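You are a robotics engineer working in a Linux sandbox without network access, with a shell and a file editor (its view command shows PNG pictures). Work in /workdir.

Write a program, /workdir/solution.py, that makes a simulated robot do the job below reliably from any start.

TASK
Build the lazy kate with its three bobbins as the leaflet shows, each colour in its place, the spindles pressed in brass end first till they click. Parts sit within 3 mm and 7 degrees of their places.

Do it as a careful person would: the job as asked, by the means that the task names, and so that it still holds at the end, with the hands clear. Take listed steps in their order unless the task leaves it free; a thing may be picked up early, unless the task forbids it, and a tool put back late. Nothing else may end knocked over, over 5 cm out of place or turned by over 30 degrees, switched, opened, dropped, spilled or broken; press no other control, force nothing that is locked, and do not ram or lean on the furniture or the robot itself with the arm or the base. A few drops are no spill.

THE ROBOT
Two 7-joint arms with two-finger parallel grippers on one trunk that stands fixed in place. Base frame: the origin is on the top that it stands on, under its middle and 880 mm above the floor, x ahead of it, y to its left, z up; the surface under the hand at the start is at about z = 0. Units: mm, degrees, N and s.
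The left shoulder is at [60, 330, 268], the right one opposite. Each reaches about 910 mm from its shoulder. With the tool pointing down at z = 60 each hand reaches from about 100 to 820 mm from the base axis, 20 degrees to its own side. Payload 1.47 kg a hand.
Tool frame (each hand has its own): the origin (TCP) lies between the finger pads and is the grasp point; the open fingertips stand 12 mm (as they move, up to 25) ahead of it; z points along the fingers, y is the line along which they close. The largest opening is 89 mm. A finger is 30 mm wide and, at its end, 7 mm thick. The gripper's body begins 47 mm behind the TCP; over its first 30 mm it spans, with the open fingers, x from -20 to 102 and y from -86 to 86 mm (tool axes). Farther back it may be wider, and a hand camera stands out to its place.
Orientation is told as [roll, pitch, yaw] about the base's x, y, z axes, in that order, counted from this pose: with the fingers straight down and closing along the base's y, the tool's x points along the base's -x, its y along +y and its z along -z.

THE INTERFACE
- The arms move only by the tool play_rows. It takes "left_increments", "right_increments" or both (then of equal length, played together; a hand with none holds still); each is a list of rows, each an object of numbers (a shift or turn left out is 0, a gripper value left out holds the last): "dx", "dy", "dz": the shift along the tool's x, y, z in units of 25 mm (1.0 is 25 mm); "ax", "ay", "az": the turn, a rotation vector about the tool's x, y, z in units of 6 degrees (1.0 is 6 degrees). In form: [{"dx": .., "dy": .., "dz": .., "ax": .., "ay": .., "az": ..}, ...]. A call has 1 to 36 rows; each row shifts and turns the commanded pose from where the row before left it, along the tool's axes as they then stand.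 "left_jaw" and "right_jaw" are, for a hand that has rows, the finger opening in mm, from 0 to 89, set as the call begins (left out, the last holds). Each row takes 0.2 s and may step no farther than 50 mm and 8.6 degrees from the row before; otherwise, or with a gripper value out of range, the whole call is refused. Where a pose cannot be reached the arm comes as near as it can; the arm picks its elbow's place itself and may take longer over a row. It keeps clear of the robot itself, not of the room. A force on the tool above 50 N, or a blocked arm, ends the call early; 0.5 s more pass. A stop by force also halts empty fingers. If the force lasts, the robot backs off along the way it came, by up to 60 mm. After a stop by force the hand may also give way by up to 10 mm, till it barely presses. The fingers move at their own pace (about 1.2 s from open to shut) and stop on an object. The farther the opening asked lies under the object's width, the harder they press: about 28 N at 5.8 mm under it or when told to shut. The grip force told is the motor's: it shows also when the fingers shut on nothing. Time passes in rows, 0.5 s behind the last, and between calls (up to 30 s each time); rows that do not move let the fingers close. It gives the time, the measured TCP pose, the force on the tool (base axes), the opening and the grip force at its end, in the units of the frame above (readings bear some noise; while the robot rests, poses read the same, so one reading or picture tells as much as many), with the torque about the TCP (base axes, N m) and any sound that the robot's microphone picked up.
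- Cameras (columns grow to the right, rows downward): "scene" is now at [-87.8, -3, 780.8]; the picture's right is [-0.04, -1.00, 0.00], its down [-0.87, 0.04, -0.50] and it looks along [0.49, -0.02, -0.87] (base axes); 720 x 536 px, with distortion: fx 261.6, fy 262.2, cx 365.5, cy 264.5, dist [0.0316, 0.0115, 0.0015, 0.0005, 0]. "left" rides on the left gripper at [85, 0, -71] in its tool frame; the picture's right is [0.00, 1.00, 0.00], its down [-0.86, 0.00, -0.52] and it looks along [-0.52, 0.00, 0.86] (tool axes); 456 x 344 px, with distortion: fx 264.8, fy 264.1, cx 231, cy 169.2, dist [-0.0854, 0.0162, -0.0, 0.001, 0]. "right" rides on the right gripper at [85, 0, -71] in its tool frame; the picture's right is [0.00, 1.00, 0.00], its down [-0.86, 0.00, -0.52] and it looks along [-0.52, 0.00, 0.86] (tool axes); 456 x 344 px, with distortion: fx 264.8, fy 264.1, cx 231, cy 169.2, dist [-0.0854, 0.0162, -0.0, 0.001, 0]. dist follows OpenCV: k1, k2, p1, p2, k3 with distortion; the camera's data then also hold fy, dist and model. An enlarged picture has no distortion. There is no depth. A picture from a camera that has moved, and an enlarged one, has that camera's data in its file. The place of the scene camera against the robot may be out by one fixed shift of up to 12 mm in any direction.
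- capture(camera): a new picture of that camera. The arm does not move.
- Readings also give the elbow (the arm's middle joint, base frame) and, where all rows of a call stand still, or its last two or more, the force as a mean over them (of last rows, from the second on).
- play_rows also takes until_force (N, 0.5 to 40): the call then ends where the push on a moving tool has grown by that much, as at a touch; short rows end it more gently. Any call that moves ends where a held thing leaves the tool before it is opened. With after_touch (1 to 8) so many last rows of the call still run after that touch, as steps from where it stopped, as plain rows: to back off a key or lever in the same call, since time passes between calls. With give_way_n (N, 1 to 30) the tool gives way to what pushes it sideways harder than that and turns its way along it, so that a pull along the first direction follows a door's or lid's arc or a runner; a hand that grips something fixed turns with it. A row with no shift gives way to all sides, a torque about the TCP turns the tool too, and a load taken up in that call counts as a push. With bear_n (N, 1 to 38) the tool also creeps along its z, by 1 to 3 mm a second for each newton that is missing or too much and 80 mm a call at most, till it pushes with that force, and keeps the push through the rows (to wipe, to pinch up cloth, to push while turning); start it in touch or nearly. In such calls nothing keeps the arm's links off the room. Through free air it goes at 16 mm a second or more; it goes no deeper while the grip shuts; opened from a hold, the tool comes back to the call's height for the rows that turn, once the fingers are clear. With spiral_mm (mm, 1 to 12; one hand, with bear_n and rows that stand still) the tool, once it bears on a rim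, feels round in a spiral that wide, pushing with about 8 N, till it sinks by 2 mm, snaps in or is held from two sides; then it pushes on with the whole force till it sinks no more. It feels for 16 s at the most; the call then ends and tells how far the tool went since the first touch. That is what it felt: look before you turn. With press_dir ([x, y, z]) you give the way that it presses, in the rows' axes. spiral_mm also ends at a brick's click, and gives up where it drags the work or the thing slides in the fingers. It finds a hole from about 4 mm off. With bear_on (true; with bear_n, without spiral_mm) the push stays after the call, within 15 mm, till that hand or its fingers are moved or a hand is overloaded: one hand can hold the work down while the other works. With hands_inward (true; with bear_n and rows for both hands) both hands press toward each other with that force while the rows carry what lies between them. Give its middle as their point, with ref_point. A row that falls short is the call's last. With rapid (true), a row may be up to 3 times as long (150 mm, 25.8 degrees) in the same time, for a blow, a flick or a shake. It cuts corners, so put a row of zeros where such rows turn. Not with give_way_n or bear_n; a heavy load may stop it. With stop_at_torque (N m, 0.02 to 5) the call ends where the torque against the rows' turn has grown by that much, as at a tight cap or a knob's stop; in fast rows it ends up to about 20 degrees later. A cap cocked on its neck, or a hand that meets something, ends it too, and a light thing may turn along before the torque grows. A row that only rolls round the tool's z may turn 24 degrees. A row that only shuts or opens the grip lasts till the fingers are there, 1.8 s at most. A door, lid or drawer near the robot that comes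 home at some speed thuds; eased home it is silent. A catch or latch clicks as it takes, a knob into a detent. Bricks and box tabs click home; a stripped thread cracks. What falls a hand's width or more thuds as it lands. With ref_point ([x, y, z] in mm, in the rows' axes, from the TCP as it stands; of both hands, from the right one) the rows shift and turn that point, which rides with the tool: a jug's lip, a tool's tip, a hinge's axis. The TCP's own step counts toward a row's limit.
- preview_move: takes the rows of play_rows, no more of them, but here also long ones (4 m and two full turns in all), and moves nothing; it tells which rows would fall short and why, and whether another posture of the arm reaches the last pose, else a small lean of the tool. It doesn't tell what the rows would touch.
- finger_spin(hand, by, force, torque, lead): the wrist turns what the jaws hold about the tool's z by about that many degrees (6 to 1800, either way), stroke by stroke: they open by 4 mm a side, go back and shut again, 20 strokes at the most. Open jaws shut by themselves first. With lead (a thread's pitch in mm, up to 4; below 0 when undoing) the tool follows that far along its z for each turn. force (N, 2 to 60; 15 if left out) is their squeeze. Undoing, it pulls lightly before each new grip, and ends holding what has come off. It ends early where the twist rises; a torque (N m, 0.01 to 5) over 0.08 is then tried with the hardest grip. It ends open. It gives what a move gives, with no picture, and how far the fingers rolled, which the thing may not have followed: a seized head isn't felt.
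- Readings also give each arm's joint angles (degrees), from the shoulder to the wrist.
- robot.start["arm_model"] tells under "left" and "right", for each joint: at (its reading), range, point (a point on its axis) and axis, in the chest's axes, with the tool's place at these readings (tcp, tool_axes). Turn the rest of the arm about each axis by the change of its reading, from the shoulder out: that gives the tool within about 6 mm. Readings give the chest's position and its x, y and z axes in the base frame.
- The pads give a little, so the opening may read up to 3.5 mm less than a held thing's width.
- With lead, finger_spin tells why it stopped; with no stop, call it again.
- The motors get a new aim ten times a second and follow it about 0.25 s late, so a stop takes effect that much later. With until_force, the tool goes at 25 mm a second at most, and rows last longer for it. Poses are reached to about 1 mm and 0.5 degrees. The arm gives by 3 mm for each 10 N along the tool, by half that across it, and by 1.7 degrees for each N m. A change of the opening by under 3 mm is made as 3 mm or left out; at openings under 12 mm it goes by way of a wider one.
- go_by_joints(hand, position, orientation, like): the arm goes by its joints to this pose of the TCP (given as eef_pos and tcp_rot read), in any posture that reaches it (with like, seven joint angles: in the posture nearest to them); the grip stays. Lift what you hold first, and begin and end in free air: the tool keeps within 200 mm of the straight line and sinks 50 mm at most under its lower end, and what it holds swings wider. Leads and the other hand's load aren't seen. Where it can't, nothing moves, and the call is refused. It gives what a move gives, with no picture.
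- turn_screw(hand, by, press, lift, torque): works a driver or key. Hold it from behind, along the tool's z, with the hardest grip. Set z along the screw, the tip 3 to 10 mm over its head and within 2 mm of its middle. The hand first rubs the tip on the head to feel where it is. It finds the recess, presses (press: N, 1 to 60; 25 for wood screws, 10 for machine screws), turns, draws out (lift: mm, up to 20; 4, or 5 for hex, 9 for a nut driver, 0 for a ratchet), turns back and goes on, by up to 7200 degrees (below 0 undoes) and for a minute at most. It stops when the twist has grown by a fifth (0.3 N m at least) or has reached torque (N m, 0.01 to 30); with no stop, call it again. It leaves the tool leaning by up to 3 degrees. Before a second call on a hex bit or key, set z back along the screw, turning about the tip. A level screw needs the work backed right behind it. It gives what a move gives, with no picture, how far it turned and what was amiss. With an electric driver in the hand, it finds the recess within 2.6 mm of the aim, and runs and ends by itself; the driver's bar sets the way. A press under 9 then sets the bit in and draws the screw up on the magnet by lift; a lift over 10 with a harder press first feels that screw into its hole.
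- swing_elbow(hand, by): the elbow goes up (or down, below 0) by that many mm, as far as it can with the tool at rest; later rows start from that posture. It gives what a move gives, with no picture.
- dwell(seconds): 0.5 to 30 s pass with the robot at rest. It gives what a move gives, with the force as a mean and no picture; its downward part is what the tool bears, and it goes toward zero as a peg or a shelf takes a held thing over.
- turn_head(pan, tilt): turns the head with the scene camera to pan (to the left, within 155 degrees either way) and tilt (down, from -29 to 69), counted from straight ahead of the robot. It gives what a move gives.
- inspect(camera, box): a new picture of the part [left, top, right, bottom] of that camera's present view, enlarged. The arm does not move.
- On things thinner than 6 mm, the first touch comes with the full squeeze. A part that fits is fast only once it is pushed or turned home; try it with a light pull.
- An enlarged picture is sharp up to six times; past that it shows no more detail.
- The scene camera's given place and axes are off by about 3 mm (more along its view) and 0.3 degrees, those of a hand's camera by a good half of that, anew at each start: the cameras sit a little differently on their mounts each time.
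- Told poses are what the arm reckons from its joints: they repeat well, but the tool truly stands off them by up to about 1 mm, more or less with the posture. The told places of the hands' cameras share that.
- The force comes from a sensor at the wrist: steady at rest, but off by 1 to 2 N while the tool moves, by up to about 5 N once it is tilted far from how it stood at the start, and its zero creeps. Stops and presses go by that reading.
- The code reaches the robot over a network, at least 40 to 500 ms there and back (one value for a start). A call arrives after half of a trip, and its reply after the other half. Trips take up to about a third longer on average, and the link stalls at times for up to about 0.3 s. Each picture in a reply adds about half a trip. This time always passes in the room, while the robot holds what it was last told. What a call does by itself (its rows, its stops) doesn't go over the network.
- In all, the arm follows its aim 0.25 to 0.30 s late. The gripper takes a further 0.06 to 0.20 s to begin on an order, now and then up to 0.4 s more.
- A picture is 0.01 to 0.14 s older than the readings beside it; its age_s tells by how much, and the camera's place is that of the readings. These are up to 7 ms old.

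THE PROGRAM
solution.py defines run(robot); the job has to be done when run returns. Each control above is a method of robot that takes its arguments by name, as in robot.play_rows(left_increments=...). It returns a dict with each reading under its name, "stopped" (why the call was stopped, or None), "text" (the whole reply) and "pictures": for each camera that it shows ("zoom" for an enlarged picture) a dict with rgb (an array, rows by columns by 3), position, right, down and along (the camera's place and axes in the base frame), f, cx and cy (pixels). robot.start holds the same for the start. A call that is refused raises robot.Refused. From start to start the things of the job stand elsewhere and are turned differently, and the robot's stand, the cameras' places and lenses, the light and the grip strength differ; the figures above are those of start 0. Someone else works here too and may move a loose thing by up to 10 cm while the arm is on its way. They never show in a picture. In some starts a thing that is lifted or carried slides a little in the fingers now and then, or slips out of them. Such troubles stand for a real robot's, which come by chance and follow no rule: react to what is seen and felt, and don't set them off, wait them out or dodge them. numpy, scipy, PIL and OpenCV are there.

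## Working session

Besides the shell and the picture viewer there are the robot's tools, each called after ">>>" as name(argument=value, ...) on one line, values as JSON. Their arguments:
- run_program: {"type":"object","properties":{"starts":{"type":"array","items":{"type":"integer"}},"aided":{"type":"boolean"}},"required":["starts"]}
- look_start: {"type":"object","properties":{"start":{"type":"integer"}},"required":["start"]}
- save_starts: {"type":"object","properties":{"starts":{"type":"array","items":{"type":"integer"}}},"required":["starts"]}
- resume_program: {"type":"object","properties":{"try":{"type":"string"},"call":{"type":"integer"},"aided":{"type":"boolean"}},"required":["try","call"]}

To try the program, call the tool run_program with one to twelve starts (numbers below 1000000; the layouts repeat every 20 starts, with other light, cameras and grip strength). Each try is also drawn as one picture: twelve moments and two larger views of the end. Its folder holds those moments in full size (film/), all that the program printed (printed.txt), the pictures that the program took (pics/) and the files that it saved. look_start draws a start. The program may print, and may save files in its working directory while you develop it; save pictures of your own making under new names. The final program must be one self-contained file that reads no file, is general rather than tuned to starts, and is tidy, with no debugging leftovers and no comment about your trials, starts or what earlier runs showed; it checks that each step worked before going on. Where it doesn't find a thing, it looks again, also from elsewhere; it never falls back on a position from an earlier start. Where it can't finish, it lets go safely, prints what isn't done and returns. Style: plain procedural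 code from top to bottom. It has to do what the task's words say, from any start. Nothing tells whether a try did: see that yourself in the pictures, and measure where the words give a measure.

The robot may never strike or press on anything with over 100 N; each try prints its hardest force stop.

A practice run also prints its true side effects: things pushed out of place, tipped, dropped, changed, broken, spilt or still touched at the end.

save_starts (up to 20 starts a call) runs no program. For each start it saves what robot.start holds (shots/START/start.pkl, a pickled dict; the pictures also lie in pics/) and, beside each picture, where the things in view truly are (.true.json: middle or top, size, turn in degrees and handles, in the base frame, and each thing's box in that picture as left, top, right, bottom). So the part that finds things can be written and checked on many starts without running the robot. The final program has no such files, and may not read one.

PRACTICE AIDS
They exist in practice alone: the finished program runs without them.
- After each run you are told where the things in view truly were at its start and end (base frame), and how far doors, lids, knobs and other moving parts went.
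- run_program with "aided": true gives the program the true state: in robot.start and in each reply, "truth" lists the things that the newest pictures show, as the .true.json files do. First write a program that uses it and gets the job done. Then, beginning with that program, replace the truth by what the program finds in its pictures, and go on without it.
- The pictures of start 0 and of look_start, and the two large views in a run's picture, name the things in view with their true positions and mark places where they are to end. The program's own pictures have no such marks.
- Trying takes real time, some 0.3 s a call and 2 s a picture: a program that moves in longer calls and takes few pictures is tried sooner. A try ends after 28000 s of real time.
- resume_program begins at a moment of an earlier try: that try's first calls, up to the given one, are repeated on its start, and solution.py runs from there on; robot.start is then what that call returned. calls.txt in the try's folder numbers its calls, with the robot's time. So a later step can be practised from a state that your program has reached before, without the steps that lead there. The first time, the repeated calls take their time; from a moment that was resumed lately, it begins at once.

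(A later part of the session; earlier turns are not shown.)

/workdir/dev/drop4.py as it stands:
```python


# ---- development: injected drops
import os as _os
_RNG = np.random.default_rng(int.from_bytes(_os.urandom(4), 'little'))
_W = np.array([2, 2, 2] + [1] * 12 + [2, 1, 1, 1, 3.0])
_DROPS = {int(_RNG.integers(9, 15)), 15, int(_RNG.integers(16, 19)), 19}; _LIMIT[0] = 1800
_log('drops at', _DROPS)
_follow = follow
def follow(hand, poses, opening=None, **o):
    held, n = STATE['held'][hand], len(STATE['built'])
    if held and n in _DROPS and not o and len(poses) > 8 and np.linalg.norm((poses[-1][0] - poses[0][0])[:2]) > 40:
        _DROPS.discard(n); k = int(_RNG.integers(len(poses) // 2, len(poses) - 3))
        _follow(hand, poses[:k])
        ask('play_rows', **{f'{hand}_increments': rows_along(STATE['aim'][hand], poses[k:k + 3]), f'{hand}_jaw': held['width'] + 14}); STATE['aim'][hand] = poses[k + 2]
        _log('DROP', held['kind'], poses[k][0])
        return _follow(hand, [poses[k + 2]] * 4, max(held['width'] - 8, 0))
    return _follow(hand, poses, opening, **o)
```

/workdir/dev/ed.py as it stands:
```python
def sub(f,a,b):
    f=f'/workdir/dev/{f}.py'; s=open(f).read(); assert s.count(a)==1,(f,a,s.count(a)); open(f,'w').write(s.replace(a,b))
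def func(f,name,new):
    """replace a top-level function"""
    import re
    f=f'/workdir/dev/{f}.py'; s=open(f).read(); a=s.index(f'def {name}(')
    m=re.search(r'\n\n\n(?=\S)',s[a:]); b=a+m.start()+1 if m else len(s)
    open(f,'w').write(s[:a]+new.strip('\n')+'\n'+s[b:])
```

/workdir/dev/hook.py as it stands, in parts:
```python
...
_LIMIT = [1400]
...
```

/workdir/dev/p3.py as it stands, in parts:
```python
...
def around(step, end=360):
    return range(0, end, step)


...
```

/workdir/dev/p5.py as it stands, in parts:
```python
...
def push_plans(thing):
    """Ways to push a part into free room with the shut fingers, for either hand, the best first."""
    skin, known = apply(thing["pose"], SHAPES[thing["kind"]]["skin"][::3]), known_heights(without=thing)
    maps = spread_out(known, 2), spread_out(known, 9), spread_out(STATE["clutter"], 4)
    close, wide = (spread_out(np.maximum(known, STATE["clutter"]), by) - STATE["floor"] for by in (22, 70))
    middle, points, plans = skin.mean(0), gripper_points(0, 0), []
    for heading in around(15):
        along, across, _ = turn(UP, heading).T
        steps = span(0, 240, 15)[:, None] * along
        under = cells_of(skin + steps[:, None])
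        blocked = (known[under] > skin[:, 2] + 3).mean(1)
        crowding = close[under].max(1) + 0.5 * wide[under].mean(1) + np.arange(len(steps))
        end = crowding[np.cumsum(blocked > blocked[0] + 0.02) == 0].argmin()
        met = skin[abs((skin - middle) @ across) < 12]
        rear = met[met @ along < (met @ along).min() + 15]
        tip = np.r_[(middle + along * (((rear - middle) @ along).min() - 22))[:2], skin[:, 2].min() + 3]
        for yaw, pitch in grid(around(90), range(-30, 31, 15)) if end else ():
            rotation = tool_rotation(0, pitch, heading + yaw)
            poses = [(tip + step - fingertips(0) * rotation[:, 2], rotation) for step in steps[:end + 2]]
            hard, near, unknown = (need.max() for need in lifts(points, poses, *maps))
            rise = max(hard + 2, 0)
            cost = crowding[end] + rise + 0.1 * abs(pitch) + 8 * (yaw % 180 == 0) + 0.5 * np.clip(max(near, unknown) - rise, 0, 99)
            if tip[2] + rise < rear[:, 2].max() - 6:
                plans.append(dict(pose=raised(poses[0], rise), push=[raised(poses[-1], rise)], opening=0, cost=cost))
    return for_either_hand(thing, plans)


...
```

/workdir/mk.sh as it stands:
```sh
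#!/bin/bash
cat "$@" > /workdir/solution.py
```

>>> resume_program(try="030_start346", call=287, aided=true)

```text
start 346: the program ran to its end; ended at 611 s after 45 calls; force stops 0; side effects: none; picture: runs/031_start346/film.png
truly, at the start (base frame, mm): felt brake pad middle [176.0, 241.0, 16.0], turned 170.0 degrees; bobbin pulley middle [355.0, 343.0, 20.0], turned -90.0 degrees; bobbin core middle [370.0, 400.0, 52.0], turned -176.0 degrees; bobbin end disc middle [329.0, -317.0, 18.0], turned 45.0 degrees; felt brake pad middle [365.0, 100.0, 16.0], turned -90.0 degrees; bobbin pulley middle [397.0, 478.0, 20.0], turned -165.0 degrees; bobbin core middle [283.0, 358.0, 52.0], turned -33.0 degrees; bobbin end disc middle [327.0, -192.0, 18.0], turned -30.0 degrees; spindle knob middle [338.0, -10.0, 26.0], turned -172.0 degrees; felt brake pad middle [365.0, 35.0, 16.0], turned -90.0 degrees; bobbin pulley middle [355.0, 255.0, 20.0], turned -90.0 degrees; bobbin core middle [263.0, 274.0, 52.0], turned 99.0 degrees; bobbin end disc middle [433.0, -338.0, 18.0], turned -91.0 degrees; spindle knob middle [202.0, -99.0, 26.0], turned -83.0 degrees; top bar middle [435.0, 85.0, 17.0], turned -90.0 degrees; yarn guide post middle [435.0, -240.0, 74.0], turned -90.0 degrees
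truly, at the end (base frame, mm): bobbin pulley middle [264.0, 151.0, 54.0], turned -150.0 degrees; bobbin core middle [264.0, 151.0, 97.0], turned 175.0 degrees; bobbin end disc middle [329.0, -317.0, 18.0], turned 45.0 degrees; spindle knob middle [276.0, 405.0, 26.0], turned -151.0 degrees; bobbin pulley middle [264.0, 66.0, 54.0], turned -141.0 degrees; bobbin core middle [264.0, 66.0, 97.0], turned -33.0 degrees; bobbin end disc middle [327.0, -192.0, 18.0], turned -30.0 degrees; spindle knob middle [409.0, -8.0, 23.0], turned -97.0 degrees; bobbin pulley middle [265.0, -19.0, 54.0], turned -89.0 degrees; bobbin core middle [265.0, -19.0, 97.0], turned 77.0 degrees; bobbin end disc middle [433.0, -338.0, 18.0], turned -91.0 degrees; spindle knob middle [202.0, -99.0, 26.0], turned -83.0 degrees; top bar middle [435.0, 85.0, 17.0], turned -90.0 degrees; yarn guide post middle [435.0, -240.0, 74.0], turned -90.0 degrees; steel spindle middle [264.0, 151.0, 100.0], turned -89.0 degrees; steel spindle middle [264.0, 66.0, 100.0], turned -90.0 degrees
the core has to be pushed to where there is room to grip it
done
```

>>> resume_program(try="030_start368", call=500, aided=true)

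```text
start 368: the program ran to its end; ended at 1044 s after 59 calls; force stops 0; side effects: none; picture: runs/032_start368/film.png
truly, at the start (base frame, mm): felt brake pad middle [233.0, 131.0, 16.0], turned 9.0 degrees; bobbin pulley middle [269.0, 215.0, 20.0], turned -110.0 degrees; bobbin core middle [383.0, -58.0, 52.0], turned 127.0 degrees; bobbin end disc middle [337.0, -450.0, 18.0], turned 78.0 degrees; spindle knob middle [386.0, 220.0, 26.0], turned -28.0 degrees; felt brake pad middle [368.0, 83.0, 16.0], turned -15.0 degrees; bobbin pulley middle [343.0, 299.0, 20.0], turned 94.0 degrees; bobbin core middle [444.0, 281.0, 52.0], turned -142.0 degrees; bobbin end disc middle [288.0, -288.0, 18.0], turned -80.0 degrees; spindle knob middle [453.0, -155.0, 26.0], turned 9.0 degrees; felt brake pad middle [398.0, -279.0, 16.0], turned -95.0 degrees; bobbin pulley middle [355.0, 155.0, 20.0], turned -90.0 degrees; bobbin core middle [283.0, 340.0, 52.0], turned 67.0 degrees; bobbin end disc middle [376.0, -170.0, 18.0], turned 169.0 degrees; spindle knob middle [383.0, -364.0, 26.0], turned 11.0 degrees; top bar middle [435.0, -15.0, 17.0], turned -90.0 degrees
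truly, at the end (base frame, mm): bobbin pulley middle [265.0, 51.0, 54.0], turned -99.0 degrees; bobbin core middle [265.0, 52.0, 97.0], turned 127.0 degrees; bobbin end disc middle [265.0, 51.0, 137.0], turned 78.0 degrees; spindle knob middle [265.0, 51.0, 174.0], turned -16.0 degrees; felt brake pad middle [265.0, -34.0, 42.0], turned -27.0 degrees; bobbin pulley middle [265.0, -34.0, 54.0], turned 64.0 degrees; bobbin core middle [266.0, -34.0, 97.0], turned -142.0 degrees; bobbin end disc middle [265.0, -34.0, 137.0], turned -29.0 degrees; spindle knob middle [265.0, -34.0, 174.0], turned 18.0 degrees; bobbin pulley middle [265.0, -119.0, 54.0], turned -85.0 degrees; bobbin core middle [265.0, -119.0, 97.0], turned 67.0 degrees; bobbin end disc middle [265.0, -119.0, 137.0], turned 160.0 degrees; spindle knob middle [265.0, -119.0, 174.0], turned -29.0 degrees; top bar middle [265.0, -34.0, 155.0], turned -90.0 degrees; yarn guide post middle [202.0, -34.0, 80.0], turned 90.0 degrees; bag sealer plug middle [393.0, -670.0, 85.0], turned -90.0 degrees
the post has to be pushed to where there is room to grip it
done
```

```bash
ls /workdir/runs | tail -3
```

```text
030_start378
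031_start346
032_start368
```

```bash
cd /workdir/dev; python3 - <<'E'
from ed import *
sub('p5','''    for heading in around(15):
        along, across, _''','''    for heading in () if thing.get("upright") else around(15):
        along, across, _''')
sub('p5','''            cost = crowding[end] + rise + 0.1 * abs(pitch) + 8 * (yaw % 180 == 0) + 0.5 * np.clip(max(near, unknown) - rise, 0, 99)
''','''            cost = crowding[end] + rise + 0.1 * abs(pitch) + 8 * (yaw % 180 == 0)
            cost += 0.5 * np.clip(max(near, unknown) - rise, 0, 100)
''')
s=open('drop4.py').read()
s=s.replace("_DROPS = {int(_RNG.integers(9, 15)), 15, int(_RNG.integers(16, 19)), 19}; _LIMIT[0] = 1800","_DROPS = {int(_RNG.integers(0, 9)), int(_RNG.integers(9, 16)), int(_RNG.integers(16, 18)), 18, 19}; _LIMIT[0] = 1900")
s=s.replace("k = int(_RNG.integers(len(poses) // 2, len(poses) - 3))","k = int(_RNG.integers(1, min(len(poses) - 3, 17)))")
open('drop5.py','w').write(s)
E
cd ..; grep -v "^   #" runs/032_start368/log.txt | cut -c1-170; ./mk.sh dev/p[1-5].py dev/hook.py dev/drop5.py; python3 -c "import solution"; rm -f log.txt; mkdir -p bak/r033; cp dev/p[1-5].py bak/r033
```

```text
survey[0] #500 (4.0s): base [245.2 -34.7  25. ] missing [] odd post  [207.9  17.8  50.8] tilt 90.0 q=0.48
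=== JOB post None [202.  -34.6  80.5] t=916.3 wall=2050
first_in_reach[1] #503 (0.0s): None
first_in_reach[1] #503 (0.0s): right [202.6 -63.   67.3] lean,yaw [ -0. -15.   0.] 0 cost 24.5 open 0 rise None
look_closely[1] #505 (1.9s): post  [208.8  19.3  50.9] tilt 90.1 q=0.46
first_in_reach[2] #509 (0.0s): None
first_in_reach[2] #509 (0.0s): right [203.3 -61.5  67.3] lean,yaw [ -0. -15.   0.] 0 cost 20.5 open 0 rise None
!! the post has to be pushed to where there is room to grip it
survey[2] #519 (5.6s): base [245.2 -34.7  25. ] missing [] odd post  [213.7 148.3  24.8] tilt 90.0 q=0.48
first_in_reach[3] #522 (0.0s): left [212.7 112.3  41. ] lean,yaw [ 0.  0. -0.] 88 cost 50.0 open 30 rise None
look_closely[3] #524 (2.7s): post  [213.4 152.6  32.7] tilt 99.4 q=0.32
first_in_reach[4] #528 (0.0s): left [213.1 123.4  49.7] lean,yaw [-30.    0.5   0. ] 89 cost 70.8 open 31 rise None
check_grip[4] #535 (0.2s): post  [371.   -1.3 329.9] tilt 45.1 q=0.17 grip [-34.    0.4  -0.4] up [-53.7  -0. ]
hand_over[5] #534 (0.3s): right
first_in_reach[5] #542 (0.0s): right [203.1 -34.6  95.8] lean,yaw [ -0.  -19.6   0. ] -0 cost 1.7 open None rise 0.0
check_grip[5] #544 (0.2s): post  [202.4 -34.3 140.2] tilt 0.2 q=0.18 grip [ 5.9  0.2 13.4] up [-19.2   0. ]
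sight_hole[6] #546 (0.1s): touch=False offset [-0.4  1.   0. ] grip [ 6.1  0.1 13.3] up [-19.2   0. ]
check_grip[7] #552 (0.2s): post  [201.7 -33.5  81.5] tilt 0.3 q=0.20 grip [ 6.8  0.2 15.2] up [-19.2   0. ]
seen_height[8] #555 (0.1s): 0.3626252398693026 post  [202.  -34.6  80.5] tilt 0.0 q=0.00
!! done
END 1043.8 wall=2372
```

>>> run_program(starts=[381,382,384,385,386,388,392,395,396,398,387,389], aided=true)

```text
start 381: the program ran to its end; ended at 931 s after 562 calls; force stops 0; side effects: none; picture: runs/033_start381/film.png
truly, at the start (base frame, mm): felt brake pad middle [365.0, 65.0, 16.0], turned -90.0 degrees; bobbin pulley middle [355.0, 243.0, 20.0], turned -90.0 degrees; bobbin core middle [417.0, 226.0, 52.0], turned 31.0 degrees; bobbin end disc middle [341.0, -454.0, 18.0], turned 85.0 degrees; spindle knob middle [274.0, 281.0, 26.0], turned -138.0 degrees; felt brake pad middle [285.0, 173.0, 16.0], turned 110.0 degrees; bobbin pulley middle [404.0, 363.0, 20.0], turned -17.0 degrees; bobbin core middle [193.0, 145.0, 52.0], turned 153.0 degrees; bobbin end disc middle [381.0, -304.0, 18.0], turned 77.0 degrees; spindle knob middle [204.0, -238.0, 26.0], turned 31.0 degrees; felt brake pad middle [346.0, -52.0, 16.0], turned -70.0 degrees; bobbin pulley middle [355.0, 155.0, 20.0], turned -90.0 degrees; bobbin core middle [353.0, 22.0, 52.0], turned -81.0 degrees; bobbin end disc middle [355.0, -225.0, 18.0], turned -90.0 degrees; spindle knob middle [245.0, -392.0, 26.0], turned -18.0 degrees; top bar middle [435.0, -15.0, 17.0], turned -90.0 degrees
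truly, at the end (base frame, mm): felt brake pad middle [265.0, 50.0, 42.0], turned -68.0 degrees; bobbin pulley middle [265.0, 50.0, 54.0], turned -69.0 degrees; bobbin core middle [265.0, 51.0, 97.0], turned 30.0 degrees; bobbin end disc middle [265.0, 50.0, 137.0], turned 85.0 degrees; spindle knob middle [265.0, 50.0, 174.0], turned 138.0 degrees; bobbin pulley middle [265.0, -35.0, 54.0], turned -13.0 degrees; bobbin core middle [265.0, -34.0, 97.0], turned 155.0 degrees; bobbin end disc middle [265.0, -35.0, 137.0], turned 7.0 degrees; spindle knob middle [265.0, -35.0, 174.0], turned -33.0 degrees; felt brake pad middle [265.0, -35.0, 42.0], turned 79.0 degrees; bobbin pulley middle [265.0, -120.0, 54.0], turned -90.0 degrees; bobbin core middle [265.0, -119.0, 97.0], turned -81.0 degrees; bobbin end disc middle [264.0, -120.0, 137.0], turned -90.0 degrees; spindle knob middle [265.0, -120.0, 174.0], turned -28.0 degrees; top bar middle [265.0, -34.0, 155.0], turned -90.0 degrees; yarn guide post middle [202.0, -35.0, 80.0], turned 90.0 degrees
the pad slipped out of the fingers
the pad isn't in its place
the fingers didn't get the pad
the core slipped out of the fingers
the knob slipped out of the fingers
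the knob slipped out of the fingers
the post slipped out of the fingers
the post has to be laid down for a better grip
The lazy kate is built.

start 382: the program ran to its end; ended at 1903 s after 1089 calls; force stops 0; side effects: none; picture: runs/033_start382/film.png
truly, at the start (base frame, mm): felt brake pad middle [210.0, 124.0, 16.0], turned -97.0 degrees; bobbin pulley middle [310.0, 246.0, 20.0], turned -89.0 degrees; bobbin core middle [431.0, 338.0, 52.0], turned 171.0 degrees; bobbin end disc middle [371.0, -419.0, 18.0], turned -136.0 degrees; spindle knob middle [360.0, 390.0, 26.0], turned -140.0 degrees; felt brake pad middle [363.0, -76.0, 16.0], turned -88.0 degrees; bobbin pulley middle [298.0, 363.0, 20.0], turned -174.0 degrees; bobbin core middle [381.0, 268.0, 52.0], turned -75.0 degrees; bobbin end disc middle [384.0, -295.0, 18.0], turned -93.0 degrees; spindle knob middle [420.0, 122.0, 26.0], turned 74.0 degrees; felt brake pad middle [337.0, -208.0, 16.0], turned 50.0 degrees; bobbin pulley middle [334.0, 149.0, 20.0], turned 162.0 degrees; bobbin core middle [234.0, 173.0, 52.0], turned -46.0 degrees; bobbin end disc middle [282.0, -347.0, 18.0], turned -96.0 degrees; spindle knob middle [199.0, -237.0, 26.0], turned 56.0 degrees; top bar middle [435.0, -15.0, 17.0], turned -90.0 degrees
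truly, at the end (base frame, mm): bobbin pulley middle [266.0, 50.0, 54.0], turned -89.0 degrees; bobbin core middle [265.0, 50.0, 97.0], turned 170.0 degrees; bobbin end disc middle [265.0, 50.0, 137.0], turned -138.0 degrees; spindle knob middle [265.0, -35.0, 174.0], turned -141.0 degrees; felt brake pad middle [265.0, -35.0, 42.0], turned -83.0 degrees; bobbin pulley middle [265.0, -34.0, 54.0], turned -172.0 degrees; bobbin core middle [265.0, -34.0, 97.0], turned -75.0 degrees; bobbin end disc middle [266.0, -35.0, 137.0], turned -143.0 degrees; spindle knob middle [265.0, 50.0, 174.0], turned 83.0 degrees; felt brake pad middle [265.0, -120.0, 42.0], turned 4.0 degrees; bobbin pulley middle [265.0, -120.0, 54.0], turned 166.0 degrees; bobbin core middle [266.0, -120.0, 97.0], turned -46.0 degrees; bobbin end disc middle [265.0, -119.0, 137.0], turned -96.0 degrees; spindle knob middle [102.0, 14.0, 11.0], turned -68.0 degrees; top bar middle [265.0, -34.0, 155.0], turned -90.0 degrees; yarn guide post middle [435.0, -340.0, 74.0], turned -90.0 degrees
the spindle slipped out of the fingers
the fingers didn't get the pulley
the bar slipped out of the fingers
the knob slipped out of the fingers
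the knob isn't in its place
no knob is to be found
no knob is to be found
no knob is to be found
no knob is to be found
no knob is to be found
no knob is to be found
no knob is to be found
no knob is to be found
no knob is to be found
no knob is to be found
no knob is to be found

start 384: the program ran to its end; ended at 1362 s after 847 calls; force stops 0; side effects: none; picture: runs/033_start384/film.png
truly, at the start (base frame, mm): felt brake pad middle [357.0, 72.0, 16.0], turned 77.0 degrees; bobbin pulley middle [298.0, 398.0, 20.0], turned -56.0 degrees; bobbin core middle [282.0, 118.0, 52.0], turned 20.0 degrees; bobbin end disc middle [310.0, -460.0, 18.0], turned 131.0 degrees; spindle knob middle [295.0, 264.0, 26.0], turned 3.0 degrees; felt brake pad middle [337.0, 286.0, 16.0], turned 0.0 degrees; bobbin pulley middle [274.0, 194.0, 20.0], turned -169.0 degrees; bobbin core middle [334.0, -136.0, 52.0], turned 12.0 degrees; bobbin end disc middle [310.0, -321.0, 18.0], turned -5.0 degrees; spindle knob middle [395.0, -166.0, 26.0], turned -25.0 degrees; felt brake pad middle [229.0, -195.0, 16.0], turned 18.0 degrees; bobbin pulley middle [374.0, 162.0, 20.0], turned -78.0 degrees; bobbin core middle [439.0, 325.0, 52.0], turned 47.0 degrees; bobbin end disc middle [355.0, -225.0, 18.0], turned -90.0 degrees; spindle knob middle [188.0, -242.0, 26.0], turned -96.0 degrees; top bar middle [435.0, -15.0, 17.0], turned -90.0 degrees
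truly, at the end (base frame, mm): felt brake pad middle [264.0, 50.0, 42.0], turned 89.0 degrees; bobbin pulley middle [265.0, 50.0, 54.0], turned -54.0 degrees; bobbin core middle [264.0, 49.0, 97.0], turned -149.0 degrees; bobbin end disc middle [264.0, 49.0, 137.0], turned 131.0 degrees; spindle knob middle [264.0, 50.0, 174.0], turned -6.0 degrees; felt brake pad middle [264.0, -120.0, 42.0], turned -117.0 degrees; bobbin pulley middle [265.0, -36.0, 54.0], turned -128.0 degrees; bobbin core middle [264.0, -36.0, 97.0], turned -103.0 degrees; bobbin end disc middle [264.0, -35.0, 137.0], turned -5.0 degrees; spindle knob middle [264.0, -35.0, 174.0], turned -10.0 degrees; bobbin pulley middle [265.0, -120.0, 54.0], turned -32.0 degrees; bobbin core middle [265.0, -120.0, 97.0], turned 47.0 degrees; bobbin end disc middle [265.0, -120.0, 137.0], turned -90.0 degrees; spindle knob middle [264.0, -120.0, 174.0], turned -148.0 degrees; top bar middle [265.0, -35.0, 155.0], turned -90.0 degrees; yarn guide post middle [202.0, -35.0, 80.0], turned 90.0 degrees
the spindle slipped out of the fingers
the spindle isn't in its place
the spindle doesn't go in
the pad slipped out of the fingers
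the core slipped out of the fingers
the core has to be laid down for a better grip
the core slipped out of the fingers
the knob slipped out of the fingers
the knob slipped out of the fingers
the post slipped out of the fingers
The lazy kate is built.

start 385: the program ran to its end; ended at 1263 s after 714 calls; force stops 0; side effects: none; picture: runs/033_start385/film.png
truly, at the start (base frame, mm): felt brake pad middle [283.0, 221.0, 16.0], turned -97.0 degrees; bobbin pulley middle [355.0, 243.0, 20.0], turned -90.0 degrees; bobbin core middle [299.0, 401.0, 52.0], turned -98.0 degrees; bobbin end disc middle [299.0, -412.0, 18.0], turned 59.0 degrees; spindle knob middle [295.0, 348.0, 26.0], turned -46.0 degrees; felt brake pad middle [365.0, 0.0, 16.0], turned -90.0 degrees; bobbin pulley middle [424.0, 326.0, 20.0], turned -160.0 degrees; bobbin core middle [365.0, 51.0, 52.0], turned -3.0 degrees; bobbin end disc middle [288.0, -313.0, 18.0], turned 115.0 degrees; spindle knob middle [208.0, -197.0, 26.0], turned 158.0 degrees; felt brake pad middle [365.0, -65.0, 16.0], turned -90.0 degrees; bobbin pulley middle [347.0, 157.0, 20.0], turned -177.0 degrees; bobbin core middle [416.0, 247.0, 52.0], turned -44.0 degrees; bobbin end disc middle [355.0, -225.0, 18.0], turned -90.0 degrees; spindle knob middle [255.0, -215.0, 26.0], turned -57.0 degrees; top bar middle [435.0, -15.0, 17.0], turned -90.0 degrees
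truly, at the end (base frame, mm): felt brake pad middle [266.0, -119.0, 42.0], turned -98.0 degrees; bobbin pulley middle [265.0, 51.0, 54.0], turned -77.0 degrees; bobbin core middle [265.0, 51.0, 97.0], turned -97.0 degrees; bobbin end disc middle [266.0, 51.0, 137.0], turned 59.0 degrees; spindle knob middle [266.0, -119.0, 174.0], turned -81.0 degrees; felt brake pad middle [265.0, 51.0, 42.0], turned -81.0 degrees; bobbin pulley middle [265.0, -34.0, 54.0], turned -141.0 degrees; bobbin core middle [265.0, -34.0, 97.0], turned -3.0 degrees; bobbin end disc middle [265.0, -34.0, 137.0], turned 113.0 degrees; spindle knob middle [265.0, 51.0, 174.0], turned 100.0 degrees; felt brake pad middle [265.0, -34.0, 42.0], turned -97.0 degrees; bobbin pulley middle [265.0, -119.0, 54.0], turned -176.0 degrees; bobbin core middle [265.0, -119.0, 97.0], turned -44.0 degrees; bobbin end disc middle [265.0, -119.0, 137.0], turned -90.0 degrees; spindle knob middle [266.0, -34.0, 174.0], turned -68.0 degrees; top bar middle [265.0, -34.0, 155.0], turned -90.0 degrees
the fingers didn't get the pad
the pad slipped out of the fingers
the pad isn't in its place
the disc slipped out of the fingers
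the knob slipped out of the fingers
the knob isn't in its place
the knob has to be laid down for a better grip
the knob has swung in the fingers
the knob has swung in the fingers
the knob slipped out of the fingers
the post slipped out of the fingers
no hand finds room at the post and reaches it
no hand finds room at the post and reaches it
no hand finds room at the post and reaches it
no hand finds room at the post and reaches it
no hand finds room at the post and reaches it
no hand finds room at the post and reaches it
no hand finds room at the post and reaches it
no hand finds room at the post and reaches it
no hand finds room at the post and reaches it
no hand finds room at the post and reaches it
no hand finds room at the post and reaches it
Not built in: post

start 386: the program ran to its end; ended at 1575 s after 909 calls; force stops 0; side effects: none; picture: runs/033_start386/film.png
truly, at the start (base frame, mm): felt brake pad middle [176.0, 241.0, 16.0], turned 170.0 degrees; bobbin pulley middle [355.0, 343.0, 20.0], turned -90.0 degrees; bobbin core middle [370.0, 400.0, 52.0], turned -176.0 degrees; bobbin end disc middle [329.0, -317.0, 18.0], turned 45.0 degrees; spindle knob middle [276.0, 405.0, 26.0], turned -151.0 degrees; felt brake pad middle [365.0, 100.0, 16.0], turned -90.0 degrees; bobbin pulley middle [397.0, 478.0, 20.0], turned -165.0 degrees; bobbin core middle [283.0, 358.0, 52.0], turned -33.0 degrees; bobbin end disc middle [327.0, -192.0, 18.0], turned -30.0 degrees; spindle knob middle [338.0, -10.0, 26.0], turned -172.0 degrees; felt brake pad middle [365.0, 35.0, 16.0], turned -90.0 degrees; bobbin pulley middle [355.0, 255.0, 20.0], turned -90.0 degrees; bobbin core middle [263.0, 274.0, 52.0], turned 99.0 degrees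; bobbin end disc middle [433.0, -338.0, 18.0], turned -91.0 degrees; spindle knob middle [202.0, -99.0, 26.0], turned -83.0 degrees; top bar middle [435.0, 85.0, 17.0], turned -90.0 degrees
truly, at the end (base frame, mm): bobbin pulley middle [265.0, 154.0, 54.0], turned -141.0 degrees; bobbin core middle [265.0, 154.0, 97.0], turned -177.0 degrees; bobbin end disc middle [265.0, 154.0, 137.0], turned 45.0 degrees; spindle knob middle [265.0, 154.0, 174.0], turned -143.0 degrees; bobbin pulley middle [264.0, 69.0, 54.0], turned -140.0 degrees; bobbin core middle [265.0, 69.0, 97.0], turned 7.0 degrees; bobbin end disc middle [265.0, 69.0, 137.0], turned 8.0 degrees; spindle knob middle [263.0, -16.0, 174.0], turned -121.0 degrees; bobbin pulley middle [263.0, -16.0, 54.0], turned -75.0 degrees; bobbin core middle [263.0, -16.0, 97.0], turned 98.0 degrees; bobbin end disc middle [263.0, -16.0, 137.0], turned -112.0 degrees; spindle knob middle [264.0, 69.0, 174.0], turned -84.0 degrees; top bar middle [264.0, 69.0, 155.0], turned -91.0 degrees; yarn guide post middle [218.0, 67.0, 90.0], turned 91.0 degrees; bag sealer plug middle [393.0, -570.0, 85.0], turned -90.0 degrees; paste dauber middle [500.0, 320.0, 30.0], turned 90.0 degrees
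the pulley slipped out of the fingers
the core slipped out of the fingers
the knob slipped out of the fingers
the fingers didn't get the knob
the knob has to be laid down for a better grip
the knob slipped out of the fingers
the post slipped out of the fingers
the post isn't in its place
the post isn't in its place
the post isn't where it was
the post isn't where it was
the post isn't where it was
the post isn't where it was
the post isn't where it was
the post isn't where it was
the post isn't where it was
the post isn't where it was
no post is to be found
the post isn't where it was
Not built in: post

start 388: the program ran to its end; ended at 1054 s after 587 calls; force stops 0; side effects: none; picture: runs/033_start388/film.png
truly, at the start (base frame, mm): felt brake pad middle [233.0, 131.0, 16.0], turned 9.0 degrees; bobbin pulley middle [269.0, 215.0, 20.0], turned -110.0 degrees; bobbin core middle [383.0, -58.0, 52.0], turned 127.0 degrees; bobbin end disc middle [337.0, -450.0, 18.0], turned 78.0 degrees; spindle knob middle [386.0, 220.0, 26.0], turned -28.0 degrees; felt brake pad middle [368.0, 83.0, 16.0], turned -15.0 degrees; bobbin pulley middle [343.0, 299.0, 20.0], turned 94.0 degrees; bobbin core middle [444.0, 281.0, 52.0], turned -142.0 degrees; bobbin end disc middle [288.0, -288.0, 18.0], turned -80.0 degrees; spindle knob middle [453.0, -155.0, 26.0], turned 9.0 degrees; felt brake pad middle [398.0, -279.0, 16.0], turned -95.0 degrees; bobbin pulley middle [355.0, 155.0, 20.0], turned -90.0 degrees; bobbin core middle [283.0, 340.0, 52.0], turned 67.0 degrees; bobbin end disc middle [376.0, -170.0, 18.0], turned 169.0 degrees; spindle knob middle [383.0, -364.0, 26.0], turned 11.0 degrees; top bar middle [435.0, -15.0, 17.0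], turned -90.0 degrees
truly, at the end (base frame, mm): felt brake pad middle [265.0, 51.0, 42.0], turned -3.0 degrees; bobbin pulley middle [265.0, 52.0, 54.0], turned -107.0 degrees; bobbin core middle [265.0, 51.0, 97.0], turned 127.0 degrees; bobbin end disc middle [265.0, 52.0, 137.0], turned 78.0 degrees; spindle knob middle [265.0, 52.0, 174.0], turned -4.0 degrees; felt brake pad middle [266.0, -34.0, 42.0], turned -27.0 degrees; bobbin pulley middle [266.0, -34.0, 54.0], turned 63.0 degrees; bobbin core middle [266.0, -34.0, 97.0], turned -79.0 degrees; bobbin end disc middle [266.0, -34.0, 137.0], turned -80.0 degrees; spindle knob middle [266.0, -33.0, 174.0], turned 80.0 degrees; bobbin pulley middle [268.0, -118.0, 54.0], turned -89.0 degrees; bobbin core middle [268.0, -118.0, 97.0], turned 67.0 degrees; bobbin end disc middle [268.0, -119.0, 137.0], turned 170.0 degrees; spindle knob middle [267.0, -118.0, 174.0], turned 111.0 degrees; top bar middle [266.0, -33.0, 155.0], turned -89.0 degrees; yarn guide post middle [204.0, -34.0, 80.0], turned 91.0 degrees
the spindle slipped out of the fingers
the fingers didn't get the pad
the core slipped out of the fingers
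the knob slipped out of the fingers
the knob slipped out of the fingers
the knob has to be laid down for a better grip
the knob has to be laid down for a better grip
the post slipped out of the fingers
The lazy kate is built.

start 392: the program ran to its end; ended at 1028 s after 613 calls; force stops 0; side effects: none; picture: runs/033_start392/film.png
truly, at the start (base frame, mm): felt brake pad middle [365.0, 15.0, 16.0], turned -90.0 degrees; bobbin pulley middle [398.0, 198.0, 20.0], turned 79.0 degrees; bobbin core middle [287.0, 322.0, 52.0], turned -81.0 degrees; bobbin end disc middle [290.0, -489.0, 18.0], turned -43.0 degrees; spindle knob middle [183.0, 82.0, 26.0], turned 103.0 degrees; felt brake pad middle [288.0, 166.0, 16.0], turned 105.0 degrees; bobbin pulley middle [383.0, 305.0, 20.0], turned 8.0 degrees; bobbin core middle [350.0, -171.0, 52.0], turned 173.0 degrees; bobbin end disc middle [209.0, -287.0, 18.0], turned -93.0 degrees; spindle knob middle [395.0, -190.0, 26.0], turned -11.0 degrees; felt brake pad middle [387.0, -40.0, 16.0], turned 48.0 degrees; bobbin pulley middle [385.0, 101.0, 20.0], turned -36.0 degrees; bobbin core middle [273.0, 265.0, 52.0], turned 167.0 degrees; bobbin end disc middle [341.0, -270.0, 18.0], turned -30.0 degrees; spindle knob middle [270.0, -299.0, 26.0], turned -113.0 degrees; top bar middle [435.0, -65.0, 17.0], turned -90.0 degrees
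truly, at the end (base frame, mm): felt brake pad middle [265.0, 1.0, 42.0], turned -104.0 degrees; bobbin pulley middle [265.0, 1.0, 54.0], turned 68.0 degrees; bobbin core middle [265.0, 0.0, 97.0], turned -81.0 degrees; bobbin end disc middle [265.0, 0.0, 137.0], turned -43.0 degrees; spindle knob middle [265.0, -169.0, 174.0], turned -83.0 degrees; felt brake pad middle [265.0, -169.0, 42.0], turned 120.0 degrees; bobbin pulley middle [265.0, -84.0, 54.0], turned 15.0 degrees; bobbin core middle [265.0, -84.0, 97.0], turned 173.0 degrees; bobbin end disc middle [265.0, -84.0, 137.0], turned -110.0 degrees; spindle knob middle [265.0, 1.0, 174.0], turned -11.0 degrees; felt brake pad middle [264.0, -84.0, 42.0], turned 76.0 degrees; bobbin pulley middle [265.0, -169.0, 54.0], turned -22.0 degrees; bobbin core middle [265.0, -169.0, 97.0], turned 167.0 degrees; bobbin end disc middle [265.0, -169.0, 137.0], turned -30.0 degrees; spindle knob middle [265.0, -84.0, 174.0], turned -114.0 degrees; top bar middle [264.0, -84.0, 155.0], turned -90.0 degrees
the pad slipped out of the fingers
the disc slipped out of the fingers
the knob slipped out of the fingers
the knob isn't in its place
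the knob slipped out of the fingers
the knob has swung in the fingers
the knob has to be laid down for a better grip
the knob has to be laid down for a better grip
the post slipped out of the fingers
The lazy kate is built.

start 395: the program ran to its end; ended at 464 s after 267 calls; force stops 0; side effects: none; picture: runs/033_start395/film.png
truly, at the start (base frame, mm): felt brake pad middle [389.0, 87.0, 16.0], turned -53.0 degrees; bobbin pulley middle [364.0, 218.0, 20.0], turned -145.0 degrees; bobbin core middle [408.0, 138.0, 52.0], turned -85.0 degrees; bobbin end disc middle [324.0, -405.0, 18.0], turned -114.0 degrees; spindle knob middle [536.0, 108.0, 11.0], turned 123.0 degrees; felt brake pad middle [202.0, 155.0, 16.0], turned -166.0 degrees; bobbin pulley middle [343.0, 368.0, 20.0], turned -171.0 degrees; bobbin core middle [250.0, 137.0, 52.0], turned -3.0 degrees; bobbin end disc middle [411.0, -401.0, 18.0], turned 82.0 degrees; spindle knob middle [197.0, -227.0, 26.0], turned 41.0 degrees; felt brake pad middle [326.0, -321.0, 16.0], turned 156.0 degrees; bobbin pulley middle [274.0, 244.0, 20.0], turned -4.0 degrees; bobbin core middle [412.0, 319.0, 52.0], turned -35.0 degrees; bobbin end disc middle [355.0, -225.0, 18.0], turned -90.0 degrees; spindle knob middle [297.0, -212.0, 26.0], turned 86.0 degrees; top bar middle [435.0, -15.0, 17.0], turned -90.0 degrees
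truly, at the end (base frame, mm): felt brake pad middle [265.0, -35.0, 42.0], turned -71.0 degrees; bobbin pulley middle [265.0, 50.0, 54.0], turned -143.0 degrees; bobbin core middle [408.0, 138.0, 52.0], turned -85.0 degrees; bobbin end disc middle [324.0, -405.0, 18.0], turned -114.0 degrees; spindle knob middle [536.0, 108.0, 11.0], turned 123.0 degrees; bobbin pulley middle [265.0, -34.0, 54.0], turned 177.0 degrees; bobbin core middle [250.0, 137.0, 52.0], turned -3.0 degrees; bobbin end disc middle [411.0, -401.0, 18.0], turned 82.0 degrees; spindle knob middle [197.0, -227.0, 26.0], turned 41.0 degrees; felt brake pad middle [265.0, -119.0, 42.0], turned 154.0 degrees; bobbin pulley middle [271.0, 5.0, 70.0], turned 24.0 degrees; bobbin core middle [412.0, 319.0, 52.0], turned -35.0 degrees; bobbin end disc middle [355.0, -225.0, 18.0], turned -90.0 degrees; spindle knob middle [297.0, -212.0, 26.0], turned 86.0 degrees; top bar middle [435.0, -15.0, 17.0], turned -90.0 degrees; yarn guide post middle [435.0, -340.0, 74.0], turned -90.0 degrees
the pulley slipped out of the fingers
no hand finds room at the pulley and reaches it
no hand finds room at the pulley and reaches it
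no hand finds room at the pulley and reaches it
no hand finds room at the pulley and reaches it
no hand finds room at the pulley and reaches it
no hand finds room at the pulley and reaches it
no hand finds room at the pulley and reaches it
no hand finds room at the pulley and reaches it
no hand finds room at the pulley and reaches it
no hand finds room at the pulley and reaches it
no hand finds room at the pulley and reaches it
Not built in: purple pulley, teal core, orange core, purple core, teal disc, orange disc, purple disc, bar, knob, knob, knob, post

start 396: the program ran to its end; ended at 1166 s after 659 calls; force stops 0; side effects: none; picture: runs/033_start396/film.png
truly, at the start (base frame, mm): felt brake pad middle [370.0, -137.0, 16.0], turned 106.0 degrees; bobbin pulley middle [266.0, 262.0, 20.0], turned -84.0 degrees; bobbin core middle [299.0, 317.0, 52.0], turned -81.0 degrees; spindle knob middle [225.0, 85.0, 26.0], turned 62.0 degrees; felt brake pad middle [365.0, -50.0, 16.0], turned -90.0 degrees; bobbin pulley middle [413.0, 270.0, 20.0], turned -50.0 degrees; bobbin core middle [278.0, 188.0, 52.0], turned -36.0 degrees; bobbin end disc middle [372.0, -301.0, 18.0], turned -94.0 degrees; spindle knob middle [422.0, -207.0, 26.0], turned -107.0 degrees; felt brake pad middle [199.0, -294.0, 16.0], turned 156.0 degrees; bobbin pulley middle [381.0, 364.0, 17.0], turned 13.0 degrees; bobbin core middle [388.0, 25.0, 52.0], turned 58.0 degrees; bobbin end disc middle [272.0, -262.0, 18.0], turned -138.0 degrees; spindle knob middle [392.0, -425.0, 26.0], turned -64.0 degrees; top bar middle [435.0, -65.0, 17.0], turned -90.0 degrees; yarn guide post middle [435.0, -390.0, 74.0], turned -90.0 degrees
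truly, at the end (base frame, mm): bobbin pulley middle [265.0, 0.0, 54.0], turned -70.0 degrees; bobbin core middle [265.0, 0.0, 97.0], turned -81.0 degrees; bobbin end disc middle [264.0, 0.0, 137.0], turned 157.0 degrees; spindle knob middle [265.0, 0.0, 174.0], turned 58.0 degrees; bobbin pulley middle [265.0, -85.0, 54.0], turned -50.0 degrees; bobbin core middle [265.0, -85.0, 97.0], turned -44.0 degrees; bobbin end disc middle [265.0, -85.0, 137.0], turned -124.0 degrees; spindle knob middle [265.0, -85.0, 174.0], turned 129.0 degrees; bobbin pulley middle [265.0, -170.0, 54.0], turned -36.0 degrees; bobbin core middle [265.0, -170.0, 97.0], turned 61.0 degrees; bobbin end disc middle [265.0, -170.0, 137.0], turned -78.0 degrees; spindle knob middle [265.0, -170.0, 174.0], turned -36.0 degrees; top bar middle [265.0, -85.0, 155.0], turned -90.0 degrees; yarn guide post middle [202.0, -85.0, 80.0], turned -90.0 degrees; steel spindle middle [265.0, 0.0, 100.0], turned -90.0 degrees; ink pad middle [300.0, 560.0, 8.0], turned -90.0 degrees
the spindle slipped out of the fingers
the fingers didn't get the pulley
the pulley slipped out of the fingers
the pulley slipped out of the fingers
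the core slipped out of the fingers
the bar slipped out of the fingers
the bar isn't in its place
the knob slipped out of the fingers
the knob isn't in its place
the knob slipped out of the fingers
the knob slipped out of the fingers
the post slipped out of the fingers
the post has to be laid down for a better grip
The lazy kate is built.

start 398: the program ran to its end; ended at 1098 s after 633 calls; force stops 0; side effects: none; picture: runs/033_start398/film.png
truly, at the start (base frame, mm): felt brake pad middle [352.0, 132.0, 16.0], turned -48.0 degrees; bobbin pulley middle [226.0, 251.0, 20.0], turned 167.0 degrees; bobbin core middle [425.0, 450.0, 52.0], turned -148.0 degrees; bobbin end disc middle [372.0, -317.0, 18.0], turned 5.0 degrees; spindle knob middle [299.0, 293.0, 26.0], turned 106.0 degrees; felt brake pad middle [349.0, 66.0, 16.0], turned -173.0 degrees; bobbin pulley middle [305.0, 436.0, 20.0], turned -77.0 degrees; bobbin core middle [436.0, 406.0, 52.0], turned 171.0 degrees; bobbin end disc middle [355.0, -213.0, 18.0], turned -90.0 degrees; spindle knob middle [367.0, -69.0, 26.0], turned 145.0 degrees; felt brake pad middle [276.0, -204.0, 16.0], turned -86.0 degrees; bobbin pulley middle [388.0, 276.0, 20.0], turned -55.0 degrees; bobbin core middle [269.0, 341.0, 52.0], turned 39.0 degrees; bobbin end disc middle [341.0, -141.0, 18.0], turned 1.0 degrees; spindle knob middle [242.0, -138.0, 26.0], turned 158.0 degrees; top bar middle [435.0, 85.0, 17.0], turned -90.0 degrees
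truly, at the end (base frame, mm): felt brake pad middle [263.0, 152.0, 42.0], turned 147.0 degrees; bobbin pulley middle [264.0, 151.0, 54.0], turned -157.0 degrees; bobbin core middle [264.0, 151.0, 97.0], turned -156.0 degrees; bobbin end disc middle [264.0, 151.0, 137.0], turned 5.0 degrees; spindle knob middle [264.0, 151.0, 174.0], turned 107.0 degrees; felt brake pad middle [264.0, 66.0, 42.0], turned 102.0 degrees; bobbin pulley middle [264.0, 66.0, 54.0], turned -49.0 degrees; bobbin core middle [264.0, 66.0, 97.0], turned 165.0 degrees; bobbin end disc middle [264.0, 66.0, 137.0], turned -90.0 degrees; spindle knob middle [265.0, 66.0, 174.0], turned 136.0 degrees; bobbin pulley middle [265.0, -19.0, 54.0], turned -91.0 degrees; bobbin core middle [265.0, -19.0, 97.0], turned 23.0 degrees; bobbin end disc middle [264.0, -19.0, 137.0], turned -1.0 degrees; spindle knob middle [265.0, -19.0, 174.0], turned 143.0 degrees; top bar middle [265.0, 66.0, 155.0], turned -90.0 degrees; yarn guide post middle [201.0, 66.0, 80.0], turned 90.0 degrees
the pad slipped out of the fingers
the pad isn't in its place
the pad slipped out of the fingers
the core slipped out of the fingers
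the core slipped out of the fingers
the core slipped out of the fingers
the core slipped out of the fingers
the knob slipped out of the fingers
the knob slipped out of the fingers
the post slipped out of the fingers
the post has to be laid down for a better grip
the post slipped out of the fingers
The lazy kate is built.

start 387: the program ran to its end; ended at 1169 s after 693 calls; force stops 0; side effects: none; picture: runs/033_start387/film.png
truly, at the start (base frame, mm): felt brake pad middle [295.0, 218.0, 16.0], turned -163.0 degrees; bobbin pulley middle [335.0, 125.0, 20.0], turned -2.0 degrees; bobbin core middle [390.0, 132.0, 52.0], turned 35.0 degrees; bobbin end disc middle [333.0, -567.0, 18.0], turned -25.0 degrees; spindle knob middle [417.0, 238.0, 26.0], turned -69.0 degrees; felt brake pad middle [350.0, -40.0, 16.0], turned -162.0 degrees; bobbin pulley middle [355.0, 231.0, 20.0], turned -90.0 degrees; bobbin core middle [194.0, 23.0, 52.0], turned -95.0 degrees; bobbin end disc middle [424.0, -533.0, 18.0], turned 127.0 degrees; spindle knob middle [347.0, -235.0, 26.0], turned 135.0 degrees; felt brake pad middle [478.0, 64.0, 11.0], turned -150.0 degrees; bobbin pulley middle [375.0, 314.0, 17.0], turned -132.0 degrees; bobbin core middle [336.0, 10.0, 52.0], turned -70.0 degrees; bobbin end disc middle [371.0, -340.0, 18.0], turned 89.0 degrees; spindle knob middle [341.0, -129.0, 26.0], turned -76.0 degrees; top bar middle [435.0, -115.0, 17.0], turned -90.0 degrees
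truly, at the end (base frame, mm): felt brake pad middle [265.0, -220.0, 42.0], turned -138.0 degrees; bobbin pulley middle [265.0, -49.0, 54.0], turned 5.0 degrees; bobbin core middle [265.0, -50.0, 97.0], turned 35.0 degrees; bobbin end disc middle [265.0, -50.0, 137.0], turned -25.0 degrees; spindle knob middle [266.0, -220.0, 174.0], turned -78.0 degrees; felt brake pad middle [266.0, -49.0, 42.0], turned 157.0 degrees; bobbin pulley middle [265.0, -134.0, 54.0], turned -89.0 degrees; bobbin core middle [265.0, -135.0, 97.0], turned -95.0 degrees; bobbin end disc middle [265.0, -135.0, 137.0], turned 92.0 degrees; spindle knob middle [265.0, -134.0, 174.0], turned -178.0 degrees; felt brake pad middle [266.0, -135.0, 42.0], turned 158.0 degrees; bobbin pulley middle [265.0, -220.0, 54.0], turned -167.0 degrees; bobbin core middle [266.0, -220.0, 97.0], turned -27.0 degrees; bobbin end disc middle [265.0, -220.0, 137.0], turned 48.0 degrees; spindle knob middle [265.0, -49.0, 174.0], turned 51.0 degrees; top bar middle [265.0, -134.0, 155.0], turned -90.0 degrees
the spindle slipped out of the fingers
the fingers didn't get the spindle
the pulley slipped out of the fingers
the core slipped out of the fingers
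the fingers didn't get the disc
the knob slipped out of the fingers
the knob isn't in its place
the knob slipped out of the fingers
the knob has swung in the fingers
the knob slipped out of the fingers
the post slipped out of the fingers
the post isn't in its place
the post has to be laid down for a better grip
The lazy kate is built.

start 389: the program ran to its end; ended at 1365 s after 751 calls; force stops 0; side effects: none; picture: runs/033_start389/film.png
truly, at the start (base frame, mm): felt brake pad middle [429.0, 273.0, 16.0], turned -151.0 degrees; bobbin pulley middle [352.0, 360.0, 20.0], turned 84.0 degrees; bobbin core middle [427.0, 334.0, 52.0], turned 81.0 degrees; bobbin end disc middle [288.0, -329.0, 18.0], turned -44.0 degrees; spindle knob middle [234.0, 220.0, 26.0], turned 154.0 degrees; felt brake pad middle [365.0, 100.0, 16.0], turned -90.0 degrees; bobbin pulley middle [395.0, 512.0, 18.0], turned -84.0 degrees; bobbin core middle [412.0, 389.0, 52.0], turned -65.0 degrees; bobbin end disc middle [276.0, -245.0, 18.0], turned 91.0 degrees; spindle knob middle [286.0, -162.0, 26.0], turned 57.0 degrees; felt brake pad middle [347.0, -10.0, 16.0], turned -45.0 degrees; bobbin pulley middle [308.0, 275.0, 20.0], turned 103.0 degrees; bobbin core middle [292.0, 339.0, 52.0], turned -35.0 degrees; bobbin end disc middle [182.0, -137.0, 18.0], turned -30.0 degrees; spindle knob middle [356.0, -138.0, 26.0], turned -120.0 degrees; top bar middle [425.0, 117.0, 17.0], turned 85.0 degrees
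truly, at the end (base frame, mm): felt brake pad middle [265.0, -19.0, 42.0], turned -153.0 degrees; bobbin pulley middle [265.0, 151.0, 54.0], turned 164.0 degrees; bobbin core middle [265.0, 151.0, 97.0], turned 81.0 degrees; bobbin end disc middle [265.0, 152.0, 137.0], turned -45.0 degrees; spindle knob middle [265.0, 151.0, 174.0], turned -36.0 degrees; felt brake pad middle [265.0, 151.0, 42.0], turned -86.0 degrees; bobbin pulley middle [265.0, 66.0, 54.0], turned -114.0 degrees; bobbin core middle [265.0, 66.0, 97.0], turned -65.0 degrees; bobbin end disc middle [265.0, 66.0, 137.0], turned 91.0 degrees; spindle knob middle [265.0, -19.0, 174.0], turned -110.0 degrees; felt brake pad middle [265.0, 66.0, 42.0], turned 32.0 degrees; bobbin pulley middle [265.0, -19.0, 54.0], turned 105.0 degrees; bobbin core middle [265.0, -19.0, 97.0], turned -35.0 degrees; bobbin end disc middle [265.0, -19.0, 137.0], turned -30.0 degrees; spindle knob middle [265.0, 66.0, 174.0], turned -145.0 degrees; top bar middle [265.0, 66.0, 155.0], turned 90.0 degrees
the spindle slipped out of the fingers
the disc slipped out of the fingers
the knob slipped out of the fingers
the knob slipped out of the fingers
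the knob has to be laid down for a better grip
the post slipped out of the fingers
the post isn't where it was
the post isn't where it was
the post isn't where it was
the post isn't where it was
the post isn't where it was
no post is to be found
the post isn't where it was
the fingers didn't get the post
no post is to be found
the post isn't where it was
the fingers didn't get the post
Not built in: post
```

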